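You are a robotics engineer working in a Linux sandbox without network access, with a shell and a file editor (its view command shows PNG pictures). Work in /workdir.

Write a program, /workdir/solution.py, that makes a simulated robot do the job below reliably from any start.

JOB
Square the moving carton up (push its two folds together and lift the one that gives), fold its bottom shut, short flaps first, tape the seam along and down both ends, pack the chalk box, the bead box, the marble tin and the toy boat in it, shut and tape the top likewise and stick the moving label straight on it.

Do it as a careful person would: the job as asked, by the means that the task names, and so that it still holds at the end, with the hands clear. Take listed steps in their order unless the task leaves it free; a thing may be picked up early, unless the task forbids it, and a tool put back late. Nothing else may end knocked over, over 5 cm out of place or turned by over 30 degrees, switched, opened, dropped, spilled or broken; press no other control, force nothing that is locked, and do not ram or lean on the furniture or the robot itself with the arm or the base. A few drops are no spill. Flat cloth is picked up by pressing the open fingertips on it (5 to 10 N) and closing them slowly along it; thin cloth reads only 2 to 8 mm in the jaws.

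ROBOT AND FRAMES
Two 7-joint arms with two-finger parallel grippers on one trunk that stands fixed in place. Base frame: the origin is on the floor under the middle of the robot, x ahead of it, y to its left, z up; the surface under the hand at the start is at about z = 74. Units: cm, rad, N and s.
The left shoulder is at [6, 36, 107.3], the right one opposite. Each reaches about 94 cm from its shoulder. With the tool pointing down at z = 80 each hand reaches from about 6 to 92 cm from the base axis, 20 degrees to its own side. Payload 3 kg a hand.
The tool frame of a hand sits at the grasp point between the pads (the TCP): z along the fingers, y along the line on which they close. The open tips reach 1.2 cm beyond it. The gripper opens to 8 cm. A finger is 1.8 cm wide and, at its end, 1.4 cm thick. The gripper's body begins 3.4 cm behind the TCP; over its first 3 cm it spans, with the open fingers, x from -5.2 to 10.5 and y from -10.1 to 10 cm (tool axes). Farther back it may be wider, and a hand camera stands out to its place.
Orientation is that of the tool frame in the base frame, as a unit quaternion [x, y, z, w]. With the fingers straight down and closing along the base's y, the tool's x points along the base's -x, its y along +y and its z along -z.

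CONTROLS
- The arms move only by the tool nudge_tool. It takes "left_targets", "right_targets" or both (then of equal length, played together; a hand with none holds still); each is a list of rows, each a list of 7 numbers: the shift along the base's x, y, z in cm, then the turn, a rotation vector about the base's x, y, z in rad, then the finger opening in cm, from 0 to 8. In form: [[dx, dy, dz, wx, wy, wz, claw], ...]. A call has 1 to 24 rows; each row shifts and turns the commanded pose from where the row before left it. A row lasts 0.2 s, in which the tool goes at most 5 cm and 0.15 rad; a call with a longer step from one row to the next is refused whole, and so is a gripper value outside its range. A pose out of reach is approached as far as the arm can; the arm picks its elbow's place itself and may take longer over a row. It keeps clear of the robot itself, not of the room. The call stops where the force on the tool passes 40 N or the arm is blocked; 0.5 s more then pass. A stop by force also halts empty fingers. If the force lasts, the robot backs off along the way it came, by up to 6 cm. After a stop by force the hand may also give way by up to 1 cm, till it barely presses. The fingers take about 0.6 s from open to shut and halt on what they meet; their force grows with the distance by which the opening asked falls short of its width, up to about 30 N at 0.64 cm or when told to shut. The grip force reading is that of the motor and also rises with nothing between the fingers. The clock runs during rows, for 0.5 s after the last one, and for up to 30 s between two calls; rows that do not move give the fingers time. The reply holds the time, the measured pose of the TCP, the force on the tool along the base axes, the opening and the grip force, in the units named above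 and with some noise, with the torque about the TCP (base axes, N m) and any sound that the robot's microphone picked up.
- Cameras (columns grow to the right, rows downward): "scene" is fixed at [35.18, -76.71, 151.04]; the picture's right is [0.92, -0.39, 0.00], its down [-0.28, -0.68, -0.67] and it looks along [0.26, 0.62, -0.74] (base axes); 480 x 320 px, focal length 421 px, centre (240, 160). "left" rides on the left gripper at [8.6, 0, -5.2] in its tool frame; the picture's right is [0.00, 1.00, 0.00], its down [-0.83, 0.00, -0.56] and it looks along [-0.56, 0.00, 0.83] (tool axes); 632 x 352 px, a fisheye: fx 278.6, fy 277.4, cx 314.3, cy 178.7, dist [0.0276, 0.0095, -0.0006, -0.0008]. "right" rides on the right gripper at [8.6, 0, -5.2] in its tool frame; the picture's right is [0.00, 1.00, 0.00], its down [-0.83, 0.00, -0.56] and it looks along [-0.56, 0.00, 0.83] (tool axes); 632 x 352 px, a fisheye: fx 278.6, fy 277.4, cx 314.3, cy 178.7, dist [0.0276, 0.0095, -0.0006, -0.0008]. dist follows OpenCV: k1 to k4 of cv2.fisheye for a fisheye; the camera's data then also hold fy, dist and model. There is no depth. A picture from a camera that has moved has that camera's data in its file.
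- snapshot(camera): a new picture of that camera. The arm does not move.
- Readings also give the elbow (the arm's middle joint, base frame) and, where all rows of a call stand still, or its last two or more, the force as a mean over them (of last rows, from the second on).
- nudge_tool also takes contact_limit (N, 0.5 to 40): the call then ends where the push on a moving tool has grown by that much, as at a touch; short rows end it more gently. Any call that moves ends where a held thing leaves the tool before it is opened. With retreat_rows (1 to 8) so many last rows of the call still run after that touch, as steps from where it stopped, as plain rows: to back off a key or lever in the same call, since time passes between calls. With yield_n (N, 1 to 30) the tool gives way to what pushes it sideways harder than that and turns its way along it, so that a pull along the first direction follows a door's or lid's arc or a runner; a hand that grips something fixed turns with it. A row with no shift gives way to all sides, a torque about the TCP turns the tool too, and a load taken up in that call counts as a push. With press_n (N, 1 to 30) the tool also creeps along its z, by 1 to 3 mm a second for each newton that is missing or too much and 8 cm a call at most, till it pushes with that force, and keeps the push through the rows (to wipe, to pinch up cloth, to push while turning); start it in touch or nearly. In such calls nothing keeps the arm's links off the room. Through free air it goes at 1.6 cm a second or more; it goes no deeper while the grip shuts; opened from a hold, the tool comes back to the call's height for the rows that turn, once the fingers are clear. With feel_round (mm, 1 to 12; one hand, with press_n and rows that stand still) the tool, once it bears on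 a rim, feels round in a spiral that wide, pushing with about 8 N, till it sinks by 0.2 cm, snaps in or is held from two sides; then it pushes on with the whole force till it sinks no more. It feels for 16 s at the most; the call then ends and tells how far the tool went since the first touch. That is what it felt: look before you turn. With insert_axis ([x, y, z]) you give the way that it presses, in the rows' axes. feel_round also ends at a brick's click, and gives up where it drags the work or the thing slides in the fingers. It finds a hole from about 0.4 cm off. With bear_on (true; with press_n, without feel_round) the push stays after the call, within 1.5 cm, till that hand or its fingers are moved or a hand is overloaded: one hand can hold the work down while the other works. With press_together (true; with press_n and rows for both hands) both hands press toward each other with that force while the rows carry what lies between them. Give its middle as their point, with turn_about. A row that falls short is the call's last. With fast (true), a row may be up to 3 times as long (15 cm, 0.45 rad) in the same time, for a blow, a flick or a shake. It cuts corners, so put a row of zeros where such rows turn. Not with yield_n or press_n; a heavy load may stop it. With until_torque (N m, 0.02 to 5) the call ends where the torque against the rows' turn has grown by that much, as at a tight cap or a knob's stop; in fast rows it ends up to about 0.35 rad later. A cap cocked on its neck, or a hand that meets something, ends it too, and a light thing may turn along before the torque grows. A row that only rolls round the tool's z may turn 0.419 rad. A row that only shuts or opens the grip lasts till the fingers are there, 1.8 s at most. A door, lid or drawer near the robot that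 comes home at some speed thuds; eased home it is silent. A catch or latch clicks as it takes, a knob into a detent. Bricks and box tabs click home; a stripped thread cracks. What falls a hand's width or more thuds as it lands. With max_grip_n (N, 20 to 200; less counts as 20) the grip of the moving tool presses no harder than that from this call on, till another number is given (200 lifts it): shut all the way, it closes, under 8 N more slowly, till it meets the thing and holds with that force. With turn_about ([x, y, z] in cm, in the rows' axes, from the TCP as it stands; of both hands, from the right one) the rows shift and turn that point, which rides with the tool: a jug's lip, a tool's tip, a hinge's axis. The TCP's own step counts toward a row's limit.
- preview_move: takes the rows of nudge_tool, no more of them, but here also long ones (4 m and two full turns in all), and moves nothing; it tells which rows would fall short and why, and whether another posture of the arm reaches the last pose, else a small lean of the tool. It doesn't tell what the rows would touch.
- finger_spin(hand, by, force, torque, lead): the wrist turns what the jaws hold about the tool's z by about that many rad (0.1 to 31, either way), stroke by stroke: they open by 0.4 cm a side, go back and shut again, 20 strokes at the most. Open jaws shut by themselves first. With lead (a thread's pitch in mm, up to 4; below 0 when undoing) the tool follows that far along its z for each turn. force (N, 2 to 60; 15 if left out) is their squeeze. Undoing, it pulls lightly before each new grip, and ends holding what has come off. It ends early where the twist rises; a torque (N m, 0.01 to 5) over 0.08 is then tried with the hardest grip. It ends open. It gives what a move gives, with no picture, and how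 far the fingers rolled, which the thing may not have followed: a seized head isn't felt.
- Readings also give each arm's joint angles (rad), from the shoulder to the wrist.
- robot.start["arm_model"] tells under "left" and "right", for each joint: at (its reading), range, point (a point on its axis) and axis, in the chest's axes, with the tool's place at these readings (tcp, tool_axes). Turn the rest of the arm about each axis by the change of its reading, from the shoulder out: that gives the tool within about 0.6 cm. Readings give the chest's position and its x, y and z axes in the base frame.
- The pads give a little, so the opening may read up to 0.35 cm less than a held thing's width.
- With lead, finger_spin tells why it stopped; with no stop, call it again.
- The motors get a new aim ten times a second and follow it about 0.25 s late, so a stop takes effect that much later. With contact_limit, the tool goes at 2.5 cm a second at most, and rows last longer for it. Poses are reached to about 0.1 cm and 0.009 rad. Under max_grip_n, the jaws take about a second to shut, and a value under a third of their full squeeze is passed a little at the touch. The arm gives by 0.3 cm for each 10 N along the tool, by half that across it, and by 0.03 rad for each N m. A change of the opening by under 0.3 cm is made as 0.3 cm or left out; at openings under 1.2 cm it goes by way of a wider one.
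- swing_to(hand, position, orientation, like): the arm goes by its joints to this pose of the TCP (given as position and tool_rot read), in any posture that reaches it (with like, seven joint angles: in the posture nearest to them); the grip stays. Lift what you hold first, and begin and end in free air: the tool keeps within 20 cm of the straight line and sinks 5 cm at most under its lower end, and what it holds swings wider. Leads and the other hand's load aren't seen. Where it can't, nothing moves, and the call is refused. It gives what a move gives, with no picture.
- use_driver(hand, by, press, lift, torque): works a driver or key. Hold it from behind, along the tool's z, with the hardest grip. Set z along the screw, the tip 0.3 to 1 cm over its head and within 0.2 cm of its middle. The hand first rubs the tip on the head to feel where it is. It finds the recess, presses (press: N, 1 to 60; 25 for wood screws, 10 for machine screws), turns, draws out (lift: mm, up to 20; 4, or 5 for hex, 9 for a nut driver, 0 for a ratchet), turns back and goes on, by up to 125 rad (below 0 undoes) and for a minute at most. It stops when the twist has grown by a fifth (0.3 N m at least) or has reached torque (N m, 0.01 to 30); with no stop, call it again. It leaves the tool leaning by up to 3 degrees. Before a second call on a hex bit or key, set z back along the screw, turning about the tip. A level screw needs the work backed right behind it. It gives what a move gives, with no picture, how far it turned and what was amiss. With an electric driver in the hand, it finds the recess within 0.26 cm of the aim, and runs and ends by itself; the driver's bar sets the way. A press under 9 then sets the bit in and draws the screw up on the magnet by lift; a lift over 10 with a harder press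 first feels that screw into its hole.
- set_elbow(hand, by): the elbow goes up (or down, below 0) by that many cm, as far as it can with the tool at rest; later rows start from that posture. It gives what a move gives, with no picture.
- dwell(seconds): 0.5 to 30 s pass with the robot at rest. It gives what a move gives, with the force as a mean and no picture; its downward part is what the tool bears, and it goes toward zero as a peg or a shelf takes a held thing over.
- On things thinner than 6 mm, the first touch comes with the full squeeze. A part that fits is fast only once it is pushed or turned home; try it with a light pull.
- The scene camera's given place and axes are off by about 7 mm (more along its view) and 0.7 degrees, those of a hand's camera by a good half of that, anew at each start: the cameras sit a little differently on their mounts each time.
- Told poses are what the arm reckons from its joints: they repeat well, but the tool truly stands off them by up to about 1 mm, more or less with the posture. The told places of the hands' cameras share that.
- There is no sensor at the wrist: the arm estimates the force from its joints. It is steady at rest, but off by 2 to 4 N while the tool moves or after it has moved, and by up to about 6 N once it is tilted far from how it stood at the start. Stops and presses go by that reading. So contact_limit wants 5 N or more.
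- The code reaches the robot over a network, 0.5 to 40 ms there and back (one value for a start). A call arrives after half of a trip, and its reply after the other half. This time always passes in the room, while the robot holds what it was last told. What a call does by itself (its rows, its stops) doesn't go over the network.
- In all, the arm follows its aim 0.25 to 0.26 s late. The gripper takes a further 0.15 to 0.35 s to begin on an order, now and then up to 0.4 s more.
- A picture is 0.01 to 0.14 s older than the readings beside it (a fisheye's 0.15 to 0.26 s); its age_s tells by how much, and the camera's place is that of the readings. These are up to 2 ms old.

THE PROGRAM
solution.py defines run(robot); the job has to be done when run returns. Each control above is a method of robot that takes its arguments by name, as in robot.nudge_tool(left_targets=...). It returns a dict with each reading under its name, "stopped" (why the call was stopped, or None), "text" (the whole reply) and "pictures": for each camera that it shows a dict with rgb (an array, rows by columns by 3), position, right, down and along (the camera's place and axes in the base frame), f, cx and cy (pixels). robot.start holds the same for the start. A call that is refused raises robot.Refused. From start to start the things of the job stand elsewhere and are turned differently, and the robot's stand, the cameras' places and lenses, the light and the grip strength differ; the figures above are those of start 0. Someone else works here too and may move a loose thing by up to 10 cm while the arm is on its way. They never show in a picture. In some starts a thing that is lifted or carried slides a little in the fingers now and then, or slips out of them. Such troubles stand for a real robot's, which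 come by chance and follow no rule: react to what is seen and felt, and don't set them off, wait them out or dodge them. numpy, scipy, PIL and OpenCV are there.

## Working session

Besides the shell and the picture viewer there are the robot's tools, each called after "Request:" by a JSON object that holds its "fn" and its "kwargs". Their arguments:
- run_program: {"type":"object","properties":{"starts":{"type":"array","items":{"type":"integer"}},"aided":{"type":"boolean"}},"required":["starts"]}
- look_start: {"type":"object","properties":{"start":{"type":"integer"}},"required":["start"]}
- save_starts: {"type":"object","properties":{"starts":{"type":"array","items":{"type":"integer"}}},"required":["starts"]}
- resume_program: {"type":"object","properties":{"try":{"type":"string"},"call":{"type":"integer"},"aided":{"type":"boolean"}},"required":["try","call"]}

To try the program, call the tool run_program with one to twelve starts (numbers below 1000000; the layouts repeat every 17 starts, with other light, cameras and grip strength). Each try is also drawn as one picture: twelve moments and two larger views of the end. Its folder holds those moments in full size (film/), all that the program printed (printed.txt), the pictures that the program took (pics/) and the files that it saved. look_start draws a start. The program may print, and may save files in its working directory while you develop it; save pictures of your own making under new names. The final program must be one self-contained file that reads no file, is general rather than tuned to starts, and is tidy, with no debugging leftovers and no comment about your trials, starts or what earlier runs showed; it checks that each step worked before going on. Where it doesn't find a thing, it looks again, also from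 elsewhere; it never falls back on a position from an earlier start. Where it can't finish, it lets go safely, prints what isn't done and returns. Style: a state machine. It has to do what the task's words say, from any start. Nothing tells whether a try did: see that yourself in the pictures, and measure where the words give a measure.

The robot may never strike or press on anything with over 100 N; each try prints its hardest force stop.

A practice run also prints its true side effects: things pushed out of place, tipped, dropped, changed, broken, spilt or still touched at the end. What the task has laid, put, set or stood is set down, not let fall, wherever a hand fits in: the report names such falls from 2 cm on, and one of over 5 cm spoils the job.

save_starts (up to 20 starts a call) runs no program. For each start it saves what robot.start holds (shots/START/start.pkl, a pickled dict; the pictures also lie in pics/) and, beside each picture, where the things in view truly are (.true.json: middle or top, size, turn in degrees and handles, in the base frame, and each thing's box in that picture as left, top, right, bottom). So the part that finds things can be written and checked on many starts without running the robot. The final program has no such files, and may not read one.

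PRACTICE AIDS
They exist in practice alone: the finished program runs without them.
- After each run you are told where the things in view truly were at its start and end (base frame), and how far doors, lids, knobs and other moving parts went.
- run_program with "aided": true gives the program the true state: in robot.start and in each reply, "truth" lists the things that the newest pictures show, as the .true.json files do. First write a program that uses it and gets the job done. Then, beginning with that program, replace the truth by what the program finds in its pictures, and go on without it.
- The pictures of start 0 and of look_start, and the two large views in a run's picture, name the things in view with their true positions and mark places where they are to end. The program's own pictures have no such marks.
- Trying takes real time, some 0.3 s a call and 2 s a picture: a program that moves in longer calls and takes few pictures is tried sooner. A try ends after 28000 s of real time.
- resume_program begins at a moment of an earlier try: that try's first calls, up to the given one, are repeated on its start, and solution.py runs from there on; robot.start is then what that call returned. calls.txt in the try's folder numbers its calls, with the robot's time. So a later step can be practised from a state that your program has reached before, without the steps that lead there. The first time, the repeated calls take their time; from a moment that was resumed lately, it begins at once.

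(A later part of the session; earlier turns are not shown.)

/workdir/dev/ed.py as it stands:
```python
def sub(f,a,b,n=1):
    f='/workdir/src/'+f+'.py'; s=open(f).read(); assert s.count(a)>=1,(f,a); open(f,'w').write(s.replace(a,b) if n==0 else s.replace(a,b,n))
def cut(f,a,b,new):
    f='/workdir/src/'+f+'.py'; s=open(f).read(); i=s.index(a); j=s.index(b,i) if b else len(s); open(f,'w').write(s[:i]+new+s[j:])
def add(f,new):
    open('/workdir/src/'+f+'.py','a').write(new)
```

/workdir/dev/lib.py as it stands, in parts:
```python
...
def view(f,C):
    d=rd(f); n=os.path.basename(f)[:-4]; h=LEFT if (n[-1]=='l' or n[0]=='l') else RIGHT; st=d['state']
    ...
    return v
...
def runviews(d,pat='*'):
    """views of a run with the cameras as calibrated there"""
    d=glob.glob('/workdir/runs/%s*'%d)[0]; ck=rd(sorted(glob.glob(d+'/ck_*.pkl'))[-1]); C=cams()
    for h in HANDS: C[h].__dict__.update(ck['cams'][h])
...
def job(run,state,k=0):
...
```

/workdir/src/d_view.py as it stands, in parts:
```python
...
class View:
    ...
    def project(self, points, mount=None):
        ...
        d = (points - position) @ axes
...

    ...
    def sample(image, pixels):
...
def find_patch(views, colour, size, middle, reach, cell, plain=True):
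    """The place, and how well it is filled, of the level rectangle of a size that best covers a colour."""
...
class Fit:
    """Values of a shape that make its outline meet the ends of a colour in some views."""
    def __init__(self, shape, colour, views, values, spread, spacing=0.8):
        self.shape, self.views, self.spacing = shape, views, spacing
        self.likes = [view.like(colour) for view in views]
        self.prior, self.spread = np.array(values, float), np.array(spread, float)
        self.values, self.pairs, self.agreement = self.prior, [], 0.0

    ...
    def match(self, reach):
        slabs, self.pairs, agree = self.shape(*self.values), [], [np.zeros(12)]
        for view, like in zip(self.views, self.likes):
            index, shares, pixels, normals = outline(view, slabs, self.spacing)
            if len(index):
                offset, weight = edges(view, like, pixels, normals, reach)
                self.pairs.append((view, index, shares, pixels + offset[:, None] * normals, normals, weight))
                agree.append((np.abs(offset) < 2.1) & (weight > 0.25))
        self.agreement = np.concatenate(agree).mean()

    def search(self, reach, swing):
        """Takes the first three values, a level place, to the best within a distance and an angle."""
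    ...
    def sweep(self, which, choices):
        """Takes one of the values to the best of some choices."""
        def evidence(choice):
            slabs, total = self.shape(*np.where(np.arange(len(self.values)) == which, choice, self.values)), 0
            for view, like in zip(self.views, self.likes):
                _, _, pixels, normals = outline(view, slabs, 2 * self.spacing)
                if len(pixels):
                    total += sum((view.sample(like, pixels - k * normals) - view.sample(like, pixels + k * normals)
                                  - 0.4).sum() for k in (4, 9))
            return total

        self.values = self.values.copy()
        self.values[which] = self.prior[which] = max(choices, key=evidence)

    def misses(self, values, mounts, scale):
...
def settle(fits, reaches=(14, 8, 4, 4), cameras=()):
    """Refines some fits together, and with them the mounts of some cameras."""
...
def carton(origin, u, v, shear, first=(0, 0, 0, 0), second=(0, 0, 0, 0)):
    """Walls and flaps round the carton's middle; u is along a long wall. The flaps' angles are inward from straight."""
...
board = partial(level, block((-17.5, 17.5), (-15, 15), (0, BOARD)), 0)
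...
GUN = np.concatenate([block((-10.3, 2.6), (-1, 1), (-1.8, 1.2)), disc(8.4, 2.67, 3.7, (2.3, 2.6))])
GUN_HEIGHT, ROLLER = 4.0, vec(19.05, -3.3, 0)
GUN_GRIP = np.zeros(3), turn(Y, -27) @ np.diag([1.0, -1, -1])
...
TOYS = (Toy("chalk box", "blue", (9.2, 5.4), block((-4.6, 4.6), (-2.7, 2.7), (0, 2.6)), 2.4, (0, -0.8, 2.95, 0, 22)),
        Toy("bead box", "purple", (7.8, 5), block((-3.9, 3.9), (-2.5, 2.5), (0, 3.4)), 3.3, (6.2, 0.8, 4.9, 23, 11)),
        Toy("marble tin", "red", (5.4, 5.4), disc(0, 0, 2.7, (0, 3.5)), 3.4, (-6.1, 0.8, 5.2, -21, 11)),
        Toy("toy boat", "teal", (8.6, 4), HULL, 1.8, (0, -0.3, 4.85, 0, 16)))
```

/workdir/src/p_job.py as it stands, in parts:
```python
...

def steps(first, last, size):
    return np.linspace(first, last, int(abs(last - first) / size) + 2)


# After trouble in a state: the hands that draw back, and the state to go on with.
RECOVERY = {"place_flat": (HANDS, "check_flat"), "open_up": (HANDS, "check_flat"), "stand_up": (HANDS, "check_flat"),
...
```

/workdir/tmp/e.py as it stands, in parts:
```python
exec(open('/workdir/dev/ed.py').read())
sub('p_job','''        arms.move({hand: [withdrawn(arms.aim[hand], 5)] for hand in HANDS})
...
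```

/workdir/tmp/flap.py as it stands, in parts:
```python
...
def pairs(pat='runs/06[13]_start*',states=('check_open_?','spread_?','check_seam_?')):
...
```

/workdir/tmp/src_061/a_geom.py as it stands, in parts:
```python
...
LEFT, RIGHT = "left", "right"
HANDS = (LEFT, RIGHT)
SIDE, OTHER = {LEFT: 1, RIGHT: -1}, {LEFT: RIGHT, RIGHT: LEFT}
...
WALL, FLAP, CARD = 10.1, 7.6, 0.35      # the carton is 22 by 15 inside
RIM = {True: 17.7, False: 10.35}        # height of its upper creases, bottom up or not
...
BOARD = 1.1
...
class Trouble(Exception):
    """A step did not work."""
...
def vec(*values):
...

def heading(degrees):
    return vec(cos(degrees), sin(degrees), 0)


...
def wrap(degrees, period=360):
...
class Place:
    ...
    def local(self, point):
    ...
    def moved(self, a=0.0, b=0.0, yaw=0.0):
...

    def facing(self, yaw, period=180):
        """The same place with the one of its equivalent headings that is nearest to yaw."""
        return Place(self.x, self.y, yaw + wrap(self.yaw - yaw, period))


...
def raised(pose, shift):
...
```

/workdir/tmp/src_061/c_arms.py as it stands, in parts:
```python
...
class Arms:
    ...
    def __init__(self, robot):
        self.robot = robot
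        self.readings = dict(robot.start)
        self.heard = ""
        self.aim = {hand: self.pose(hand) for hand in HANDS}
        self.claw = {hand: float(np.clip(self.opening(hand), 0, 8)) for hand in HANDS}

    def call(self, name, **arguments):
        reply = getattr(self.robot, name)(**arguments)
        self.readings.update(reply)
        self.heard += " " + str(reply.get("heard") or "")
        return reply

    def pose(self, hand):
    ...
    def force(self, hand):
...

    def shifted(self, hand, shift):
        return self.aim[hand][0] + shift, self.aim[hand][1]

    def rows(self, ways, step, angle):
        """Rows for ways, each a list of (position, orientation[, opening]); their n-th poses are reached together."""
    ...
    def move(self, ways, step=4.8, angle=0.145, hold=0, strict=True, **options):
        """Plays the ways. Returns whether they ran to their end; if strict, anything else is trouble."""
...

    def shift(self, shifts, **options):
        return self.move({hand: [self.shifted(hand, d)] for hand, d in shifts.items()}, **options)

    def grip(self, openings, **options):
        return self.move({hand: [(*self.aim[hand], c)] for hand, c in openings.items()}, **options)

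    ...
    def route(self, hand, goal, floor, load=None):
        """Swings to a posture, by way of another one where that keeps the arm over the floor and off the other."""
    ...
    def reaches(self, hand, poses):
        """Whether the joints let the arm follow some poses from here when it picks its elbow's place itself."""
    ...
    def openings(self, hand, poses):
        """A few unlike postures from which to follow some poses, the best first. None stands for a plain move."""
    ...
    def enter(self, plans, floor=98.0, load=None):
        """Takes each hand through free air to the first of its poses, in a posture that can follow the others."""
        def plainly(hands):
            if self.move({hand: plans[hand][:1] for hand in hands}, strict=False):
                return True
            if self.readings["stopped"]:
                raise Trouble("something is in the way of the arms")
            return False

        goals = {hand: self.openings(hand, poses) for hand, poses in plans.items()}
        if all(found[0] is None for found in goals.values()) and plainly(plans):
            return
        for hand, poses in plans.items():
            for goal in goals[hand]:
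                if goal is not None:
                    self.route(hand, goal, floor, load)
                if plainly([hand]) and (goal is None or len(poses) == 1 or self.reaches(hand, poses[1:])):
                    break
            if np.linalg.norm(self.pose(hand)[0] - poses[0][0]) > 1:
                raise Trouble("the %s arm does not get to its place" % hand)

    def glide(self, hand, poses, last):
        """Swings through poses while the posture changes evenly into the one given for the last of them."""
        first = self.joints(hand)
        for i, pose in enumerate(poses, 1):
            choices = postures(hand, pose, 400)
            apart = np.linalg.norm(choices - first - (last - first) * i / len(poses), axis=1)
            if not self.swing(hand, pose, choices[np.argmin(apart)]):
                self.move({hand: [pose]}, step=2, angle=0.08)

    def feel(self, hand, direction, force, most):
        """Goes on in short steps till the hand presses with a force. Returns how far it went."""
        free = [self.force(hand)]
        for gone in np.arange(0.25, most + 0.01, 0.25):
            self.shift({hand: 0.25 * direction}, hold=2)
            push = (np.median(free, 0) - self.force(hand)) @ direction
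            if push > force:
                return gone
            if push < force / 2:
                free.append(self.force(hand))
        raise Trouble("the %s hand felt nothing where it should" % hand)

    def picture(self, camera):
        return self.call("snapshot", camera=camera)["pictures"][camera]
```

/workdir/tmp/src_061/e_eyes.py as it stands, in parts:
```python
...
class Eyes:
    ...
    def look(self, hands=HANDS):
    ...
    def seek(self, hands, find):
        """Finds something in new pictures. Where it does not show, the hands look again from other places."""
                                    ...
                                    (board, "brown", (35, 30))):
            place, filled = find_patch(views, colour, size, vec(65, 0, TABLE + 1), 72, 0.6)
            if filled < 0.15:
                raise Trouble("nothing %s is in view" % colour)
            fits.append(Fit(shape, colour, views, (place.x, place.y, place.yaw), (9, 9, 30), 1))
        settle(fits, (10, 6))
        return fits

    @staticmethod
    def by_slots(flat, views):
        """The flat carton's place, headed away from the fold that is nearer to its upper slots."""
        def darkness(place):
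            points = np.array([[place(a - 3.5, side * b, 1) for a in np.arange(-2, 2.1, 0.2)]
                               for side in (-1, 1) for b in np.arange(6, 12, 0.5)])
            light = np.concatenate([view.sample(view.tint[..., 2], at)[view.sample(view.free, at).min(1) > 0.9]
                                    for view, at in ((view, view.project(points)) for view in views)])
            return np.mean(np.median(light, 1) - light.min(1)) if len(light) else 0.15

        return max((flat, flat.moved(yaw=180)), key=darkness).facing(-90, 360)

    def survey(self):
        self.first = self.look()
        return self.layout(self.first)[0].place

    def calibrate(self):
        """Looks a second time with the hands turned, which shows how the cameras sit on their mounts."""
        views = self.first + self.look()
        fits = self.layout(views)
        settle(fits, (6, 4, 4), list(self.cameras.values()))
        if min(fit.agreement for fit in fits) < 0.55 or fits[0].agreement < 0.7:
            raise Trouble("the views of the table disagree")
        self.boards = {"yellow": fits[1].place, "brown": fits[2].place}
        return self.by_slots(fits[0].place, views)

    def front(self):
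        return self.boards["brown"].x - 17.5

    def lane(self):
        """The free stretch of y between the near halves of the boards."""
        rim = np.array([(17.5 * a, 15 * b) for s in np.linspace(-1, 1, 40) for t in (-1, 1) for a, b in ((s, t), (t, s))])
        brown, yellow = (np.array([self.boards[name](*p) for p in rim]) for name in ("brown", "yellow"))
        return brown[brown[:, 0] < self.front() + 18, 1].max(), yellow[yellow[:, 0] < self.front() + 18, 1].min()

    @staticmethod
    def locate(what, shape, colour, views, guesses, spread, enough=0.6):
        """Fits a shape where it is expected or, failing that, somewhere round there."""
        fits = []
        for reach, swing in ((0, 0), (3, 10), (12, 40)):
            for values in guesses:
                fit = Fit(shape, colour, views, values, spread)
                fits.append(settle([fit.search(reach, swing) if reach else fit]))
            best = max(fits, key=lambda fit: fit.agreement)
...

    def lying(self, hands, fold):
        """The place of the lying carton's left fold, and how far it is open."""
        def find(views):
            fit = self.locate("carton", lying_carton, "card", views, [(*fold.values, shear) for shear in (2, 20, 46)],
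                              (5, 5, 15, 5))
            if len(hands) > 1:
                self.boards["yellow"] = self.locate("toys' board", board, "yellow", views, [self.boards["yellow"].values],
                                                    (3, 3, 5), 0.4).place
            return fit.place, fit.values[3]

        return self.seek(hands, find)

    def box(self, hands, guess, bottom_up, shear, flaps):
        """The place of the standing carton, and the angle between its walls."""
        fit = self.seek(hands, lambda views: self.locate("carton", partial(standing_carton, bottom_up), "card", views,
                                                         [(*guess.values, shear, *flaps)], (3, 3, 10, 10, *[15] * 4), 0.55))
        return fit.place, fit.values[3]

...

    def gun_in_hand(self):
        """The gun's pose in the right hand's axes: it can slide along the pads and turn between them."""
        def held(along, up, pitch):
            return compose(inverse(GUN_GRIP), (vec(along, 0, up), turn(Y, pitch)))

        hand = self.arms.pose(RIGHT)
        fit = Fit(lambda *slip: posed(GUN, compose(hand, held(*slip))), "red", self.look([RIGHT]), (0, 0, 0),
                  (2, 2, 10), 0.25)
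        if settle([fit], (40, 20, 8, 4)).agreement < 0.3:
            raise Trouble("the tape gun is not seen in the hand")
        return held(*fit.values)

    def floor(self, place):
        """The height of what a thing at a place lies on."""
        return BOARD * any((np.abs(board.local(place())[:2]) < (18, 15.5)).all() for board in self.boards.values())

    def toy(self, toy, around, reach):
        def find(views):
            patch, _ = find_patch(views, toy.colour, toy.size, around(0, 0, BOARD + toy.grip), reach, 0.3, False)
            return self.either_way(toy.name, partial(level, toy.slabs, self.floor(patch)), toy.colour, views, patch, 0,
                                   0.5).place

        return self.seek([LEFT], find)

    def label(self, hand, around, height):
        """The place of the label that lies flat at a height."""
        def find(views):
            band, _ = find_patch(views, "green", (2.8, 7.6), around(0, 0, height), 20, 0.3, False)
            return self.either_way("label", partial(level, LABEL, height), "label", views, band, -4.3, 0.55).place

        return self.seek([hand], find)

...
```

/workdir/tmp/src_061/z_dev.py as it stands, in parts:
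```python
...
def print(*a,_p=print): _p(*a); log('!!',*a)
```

```bash
cd /workdir; python3 - <<'E'
exec(open('/workdir/dev/ed.py').read())
# ---------------- arms
sub('c_arms','''        self.heard = ""
''','''        self.load = self.lost = None        # the hand that carries something, and where something last slipped out
''')
sub('c_arms','''        self.heard += " " + str(reply.get("heard") or "")
        return reply
''','''        if "left the tool" in str(reply.get("stopped")):
            self.aim = {hand: self.pose(hand) for hand in HANDS}
            self.load, self.lost = None, self.load and self.aim[self.load][0]
            raise Trouble("what was held has slipped out")
        return reply
''')
cut('c_arms','''        goals = {hand: self.openings(hand, poses) for hand''','''    def glide(''','''        def parted(poses):
            room = max(0, 40 - np.linalg.norm(poses[LEFT][0] - poses[RIGHT][0])) / 2
            return {hand: raised(poses[hand], room * vec(0, SIDE[hand], 0.2)) for hand in HANDS}

        goals = {hand: self.openings(hand, poses) for hand, poses in plans.items()}
        if all(found[0] is None for found in goals.values()) and plainly(plans):
            return
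        firsts = {hand: poses[:1] for hand, poses in plans.items()}
        if len(plans) > 1 and not self.load:
            self.move({hand: [pose] for hand, pose in parted(self.aim).items()}, strict=False)
            plans = {hand: [pose, *plans[hand]] for hand, pose in parted({h: plans[h][0] for h in HANDS}).items()}
        for hand, poses in plans.items():
            for goal in self.openings(hand, poses):
                if goal is not None:
                    self.route(hand, goal, floor, load)
                if plainly([hand]) and (goal is None or len(poses) == 1 or self.reaches(hand, poses[1:])):
                    break
            if np.linalg.norm(self.pose(hand)[0] - poses[0][0]) > 1:
                raise Trouble("the %s arm does not get to its place" % hand)
        self.move(firsts)

''')
cut('c_arms','    def feel(','    def picture(','''    def feel(self, hand, direction, force, most, free=None):
        """Goes on in short steps till the hand presses with a force. Returns how far it went.

        The list free holds, and gathers, readings of the force without a touch.
        """
        free, gone = free or [self.force(hand)], 0.0
        while gone < most:
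            push = (np.median(free, 0) - self.force(hand)) @ direction
            if push > force:
                break
            if push < force / 2:
                free.append(self.force(hand))
            self.shift({hand: 0.25 * direction}, hold=2, strict=False)
            gone += 0.25
        return gone

''')
sub('c_arms','''    def shifted(self, hand, shift):
        return self.aim[hand][0] + shift, self.aim[hand][1]

''','')
cut('c_arms','    def shift(self','    def grip(','')
sub('c_arms','self.shift({hand: 0.25 * direction}, hold=2, strict=False)','self.move({hand: [raised(self.aim[hand], 0.25 * direction)]}, hold=2, strict=False)')
# ---------------- view
sub('d_view','self.values, self.pairs, self.agreement = self.prior, [], 0.0','self.values, self.pairs, self.agreement, self.support = self.prior, [], 0.0, 0.0')
sub('d_view','''        self.agreement = np.concatenate(agree).mean()
''','''        self.agreement, self.support = np.concatenate(agree).mean(), (np.concatenate(agree) - 0.4).sum()
''')
sub('d_view','''        self.values = self.values.copy()
        self.values[which] = self.prior[which] = max(choices, key=evidence)
''','''        self.prior = self.values = self.values.copy()
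        self.values[which] = max(choices, key=evidence)
''')
sub('d_view','GUN_HEIGHT, ROLLER = 4.0,','GUN_HEIGHT, ROLLER = 2.9,')
# ---------------- eyes
cut('e_eyes','''    @staticmethod
    def locate(''','''    def lying(''','''    @staticmethod
    def locate(what, shape, colour, views, guesses, spread, enough=0.6, choices=()):
        """Fits a shape where it is expected or, failing that, round there. Its last values may have choices."""
        fits = []
        for reach, swing in ((0, 0), (3, 10), (12, 40)):
            for values in guesses:
                fit = Fit(shape, colour, views, values, spread)
                fits.append(settle([fit.search(reach, swing) if reach else fit]))
                for which, some in enumerate(choices, len(values) - len(choices)):
                    fit.sweep(which, some)
                if choices:
                    settle([fit])
            best = max(fits, key=lambda fit: fit.agreement)
            if best.agreement > enough + 0.1:
                break
        if best.agreement < enough:
            raise Trouble("the %s is not where it should be" % what)
        return best

    def confirm(self, what, hands, shape, colour, values, spread=()):
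        """A last look before the touch, in case someone has moved the thing."""
        fit = settle([Fit(shape, colour, self.look(hands), values, (1, 1, 3, *spread), 0.4)])
        if fit.agreement < 0.25 or np.hypot(*(fit.values - values)[:2]) > 1.3:
            raise Trouble("the %s is no longer where it was" % what)

    @staticmethod
    def either_way(what, shape, colour, views, patch, offset, enough):
        """Fits a small level shape whose origin lies an offset ahead of a patch, which may be headed either way."""
        fits = [Fit(shape, colour, views, way.moved(a=offset).values, (3, 3, 15), 0.4)
                for way in (patch, patch.moved(yaw=180))]
        best = max((settle([fit.search(1.6, 15)]) for fit in fits), key=lambda fit: fit.support)
        if best.agreement < enough:
            raise Trouble("the %s is not in view" % what)
        return best

''')
cut('e_eyes','    def box(','    def gun_in_hand(','''    def box(self, hands, bottom_up, guesses, choices=()):
        """The place of the standing carton, the angle between its walls and the angles of its upper flaps."""
        fit = self.seek(hands, lambda views: self.locate("carton", partial(standing_carton, bottom_up), "card", views,
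                                                         guesses, (3, 3, 10, 10, *[15] * 4), 0.55, choices))
        return fit.place, fit.values[3], fit.values[4:]

    def untaped(self, box, top):
        """The parts of the shut carton where the colour over the seam does not stand out from the card beside it."""
        views = self.look()

        def taped(point):
            def stands_out(view):
                pixels = view.project(point + np.outer((-4, 4, -0.9, 0.9), box.b))
                tints = view.sample(view.tint[..., :2], pixels)
                return view.sample(view.free, pixels).min() * np.linalg.norm(tints[2:] - tints[:2], axis=1).min() > 0.08

            return any(stands_out(view) for view, side in zip(views, SIDE.values()) if side * box.local(point)[0] > -11)

        parts = {"seam": [box(a, 0, top) for a in steps(-10, 10, 1)]}
        parts.update({hand + " end": [box(side * (11 + CARD), 0, top - z) for z in steps(1.4, 4, 0.3)]
                      for hand, side in SIDE.items()})
        return [name for name, points in parts.items() if np.mean([taped(point) for point in points]) < 0.85]

    def floor(self, place):
        """The height of what a thing at a place lies on."""
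        return BOARD * any((np.abs(board.local(place())[:2]) < (18, 15.5)).all() for board in self.boards.values())

    def gun_height(self, place):
        return self.floor(place.moved(a=6)) + GUN_HEIGHT

    def gun(self, around, reach):
        def find(views):
            handle, _ = find_patch(views, "red", (13, 2.6), around(0, 0, BOARD + GUN_HEIGHT + 1), reach, 0.4)
            gun = self.either_way("tape gun", partial(level, GUN, BOARD + GUN_HEIGHT), "red", views, handle, 3.9, 0.6).place
            return self.locate("tape gun", partial(level, GUN, self.gun_height(gun)), "red", views, [gun.values],
                               (3, 3, 15), 0.4).place

        return self.seek([RIGHT], find)

''')
cut('e_eyes','''    def floor(self, place):
        """The height of what a thing at a place lies on."""
        return BOARD * any((np.abs(board.local(place())[:2]) < (18, 15.5)).all() for board in self.boards.values())

    def toy(''','''toy, around, reach):''','    def toy(self, ')
sub('e_eyes','''    def label(self, hand''','''    def packed(self, toy, box):
        """Whether the toy shows inside the carton."""
        place, filled = find_patch(self.look([LEFT]), toy.colour, (3, 2.5), box(0, 0, 4), 14, 0.4, False)
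        return filled > 0.4 and (np.abs(box.local(place())[:2]) < (11, 7.5)).all()

    def label(self, hand''')
sub('a_geom','''def heading(degrees):''','''def steps(first, last, size):
    return np.linspace(first, last, int(abs(last - first) / size) + 2)


def heading(degrees):''')
sub('a_geom','''    def facing(''','''    def near(self, other, distance, angle):
        return np.hypot(self.x - other.x, self.y - other.y) < distance and abs(wrap(self.yaw - other.yaw)) < angle

    def facing(''')
E
grep -n "def floor" src/e_eyes.py; sed -n '/def toy(/,/def label(/p' src/e_eyes.py | head -12
cat > tmp/t.py <<'E'
exec(open('/workdir/tmp/flap.py').read().split("if __name__")[0])
e=Eyes(None)
for nm,vs,w,bu,order in pairs(states=('check_seam_?',)):
    f=settle([Fit(partial(standing_carton,bu),'card',vs,(*w.values,90,*order),(3,3,10,10,15,15,15,15))]); e.look=lambda *a:vs
    print(nm,e.untaped(f.place,RIM[bu]+CARD),e.untaped(f.place.moved(b=2.0),RIM[bu]+CARD))
for s in (43,44,45,47):
    vs=runviews('061_start%d'%s,'pack_toy_l')[1::2]; box=job('061_start%d'%s,'pack_toy').box
    out=[]
    for v in vs:
        out.append(' '.join('%.2f'%find_patch([v],t.colour,(3,2.5),box(0,0,4),14,.4,False)[1] for t in TOYS)); 
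    print(s,out)
E
python3 tmp/t.py
```

```text
143:    def floor(self, place):
    def toy(self, toy, around, reach):
        def find(views):
            patch, _ = find_patch(views, toy.colour, toy.size, around(0, 0, BOARD + toy.grip), reach, 0.3, False)
            return self.either_way(toy.name, partial(level, toy.slabs, self.floor(patch)), toy.colour, views, patch, 0,
                                   0.5).place

        return self.seek([LEFT], find)

    def packed(self, toy, box):
        """Whether the toy shows inside the carton."""
        place, filled = find_patch(self.look([LEFT]), toy.colour, (3, 2.5), box(0, 0, 4), 14, 0.4, False)
        return filled > 0.4 and (np.abs(box.local(place())[:2]) < (11, 7.5)).all()
43 170_check_seam [] ['seam', 'left end', 'right end']
44 175_check_seam ['left end'] ['seam', 'left end', 'right end']
45 168_check_seam [] ['seam', 'left end', 'right end']
47 179_check_seam [] ['seam', 'left end', 'right end']
45 405_check_seam [] ['seam', 'left end', 'right end']
43 ['0.87 0.00 0.00 0.00', '0.87 0.85 0.00 0.00', '0.87 0.89 0.78 0.00', '0.28 0.88 0.80 0.96']
44 ['0.85 0.00 0.00 0.00', '0.86 0.80 0.00 0.00', '0.87 0.82 0.82 0.00', '0.22 0.80 0.81 0.84']
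45 ['0.89 0.00 0.00 0.00', '0.87 0.86 0.00 0.00', '0.89 0.89 0.80 0.00', '0.38 0.87 0.80 0.97']
47 ['0.88 0.00 0.00 0.00', '0.88 0.86 0.00 0.00', '0.88 0.88 0.80 0.00', '0.43 0.87 0.79 0.98']
```

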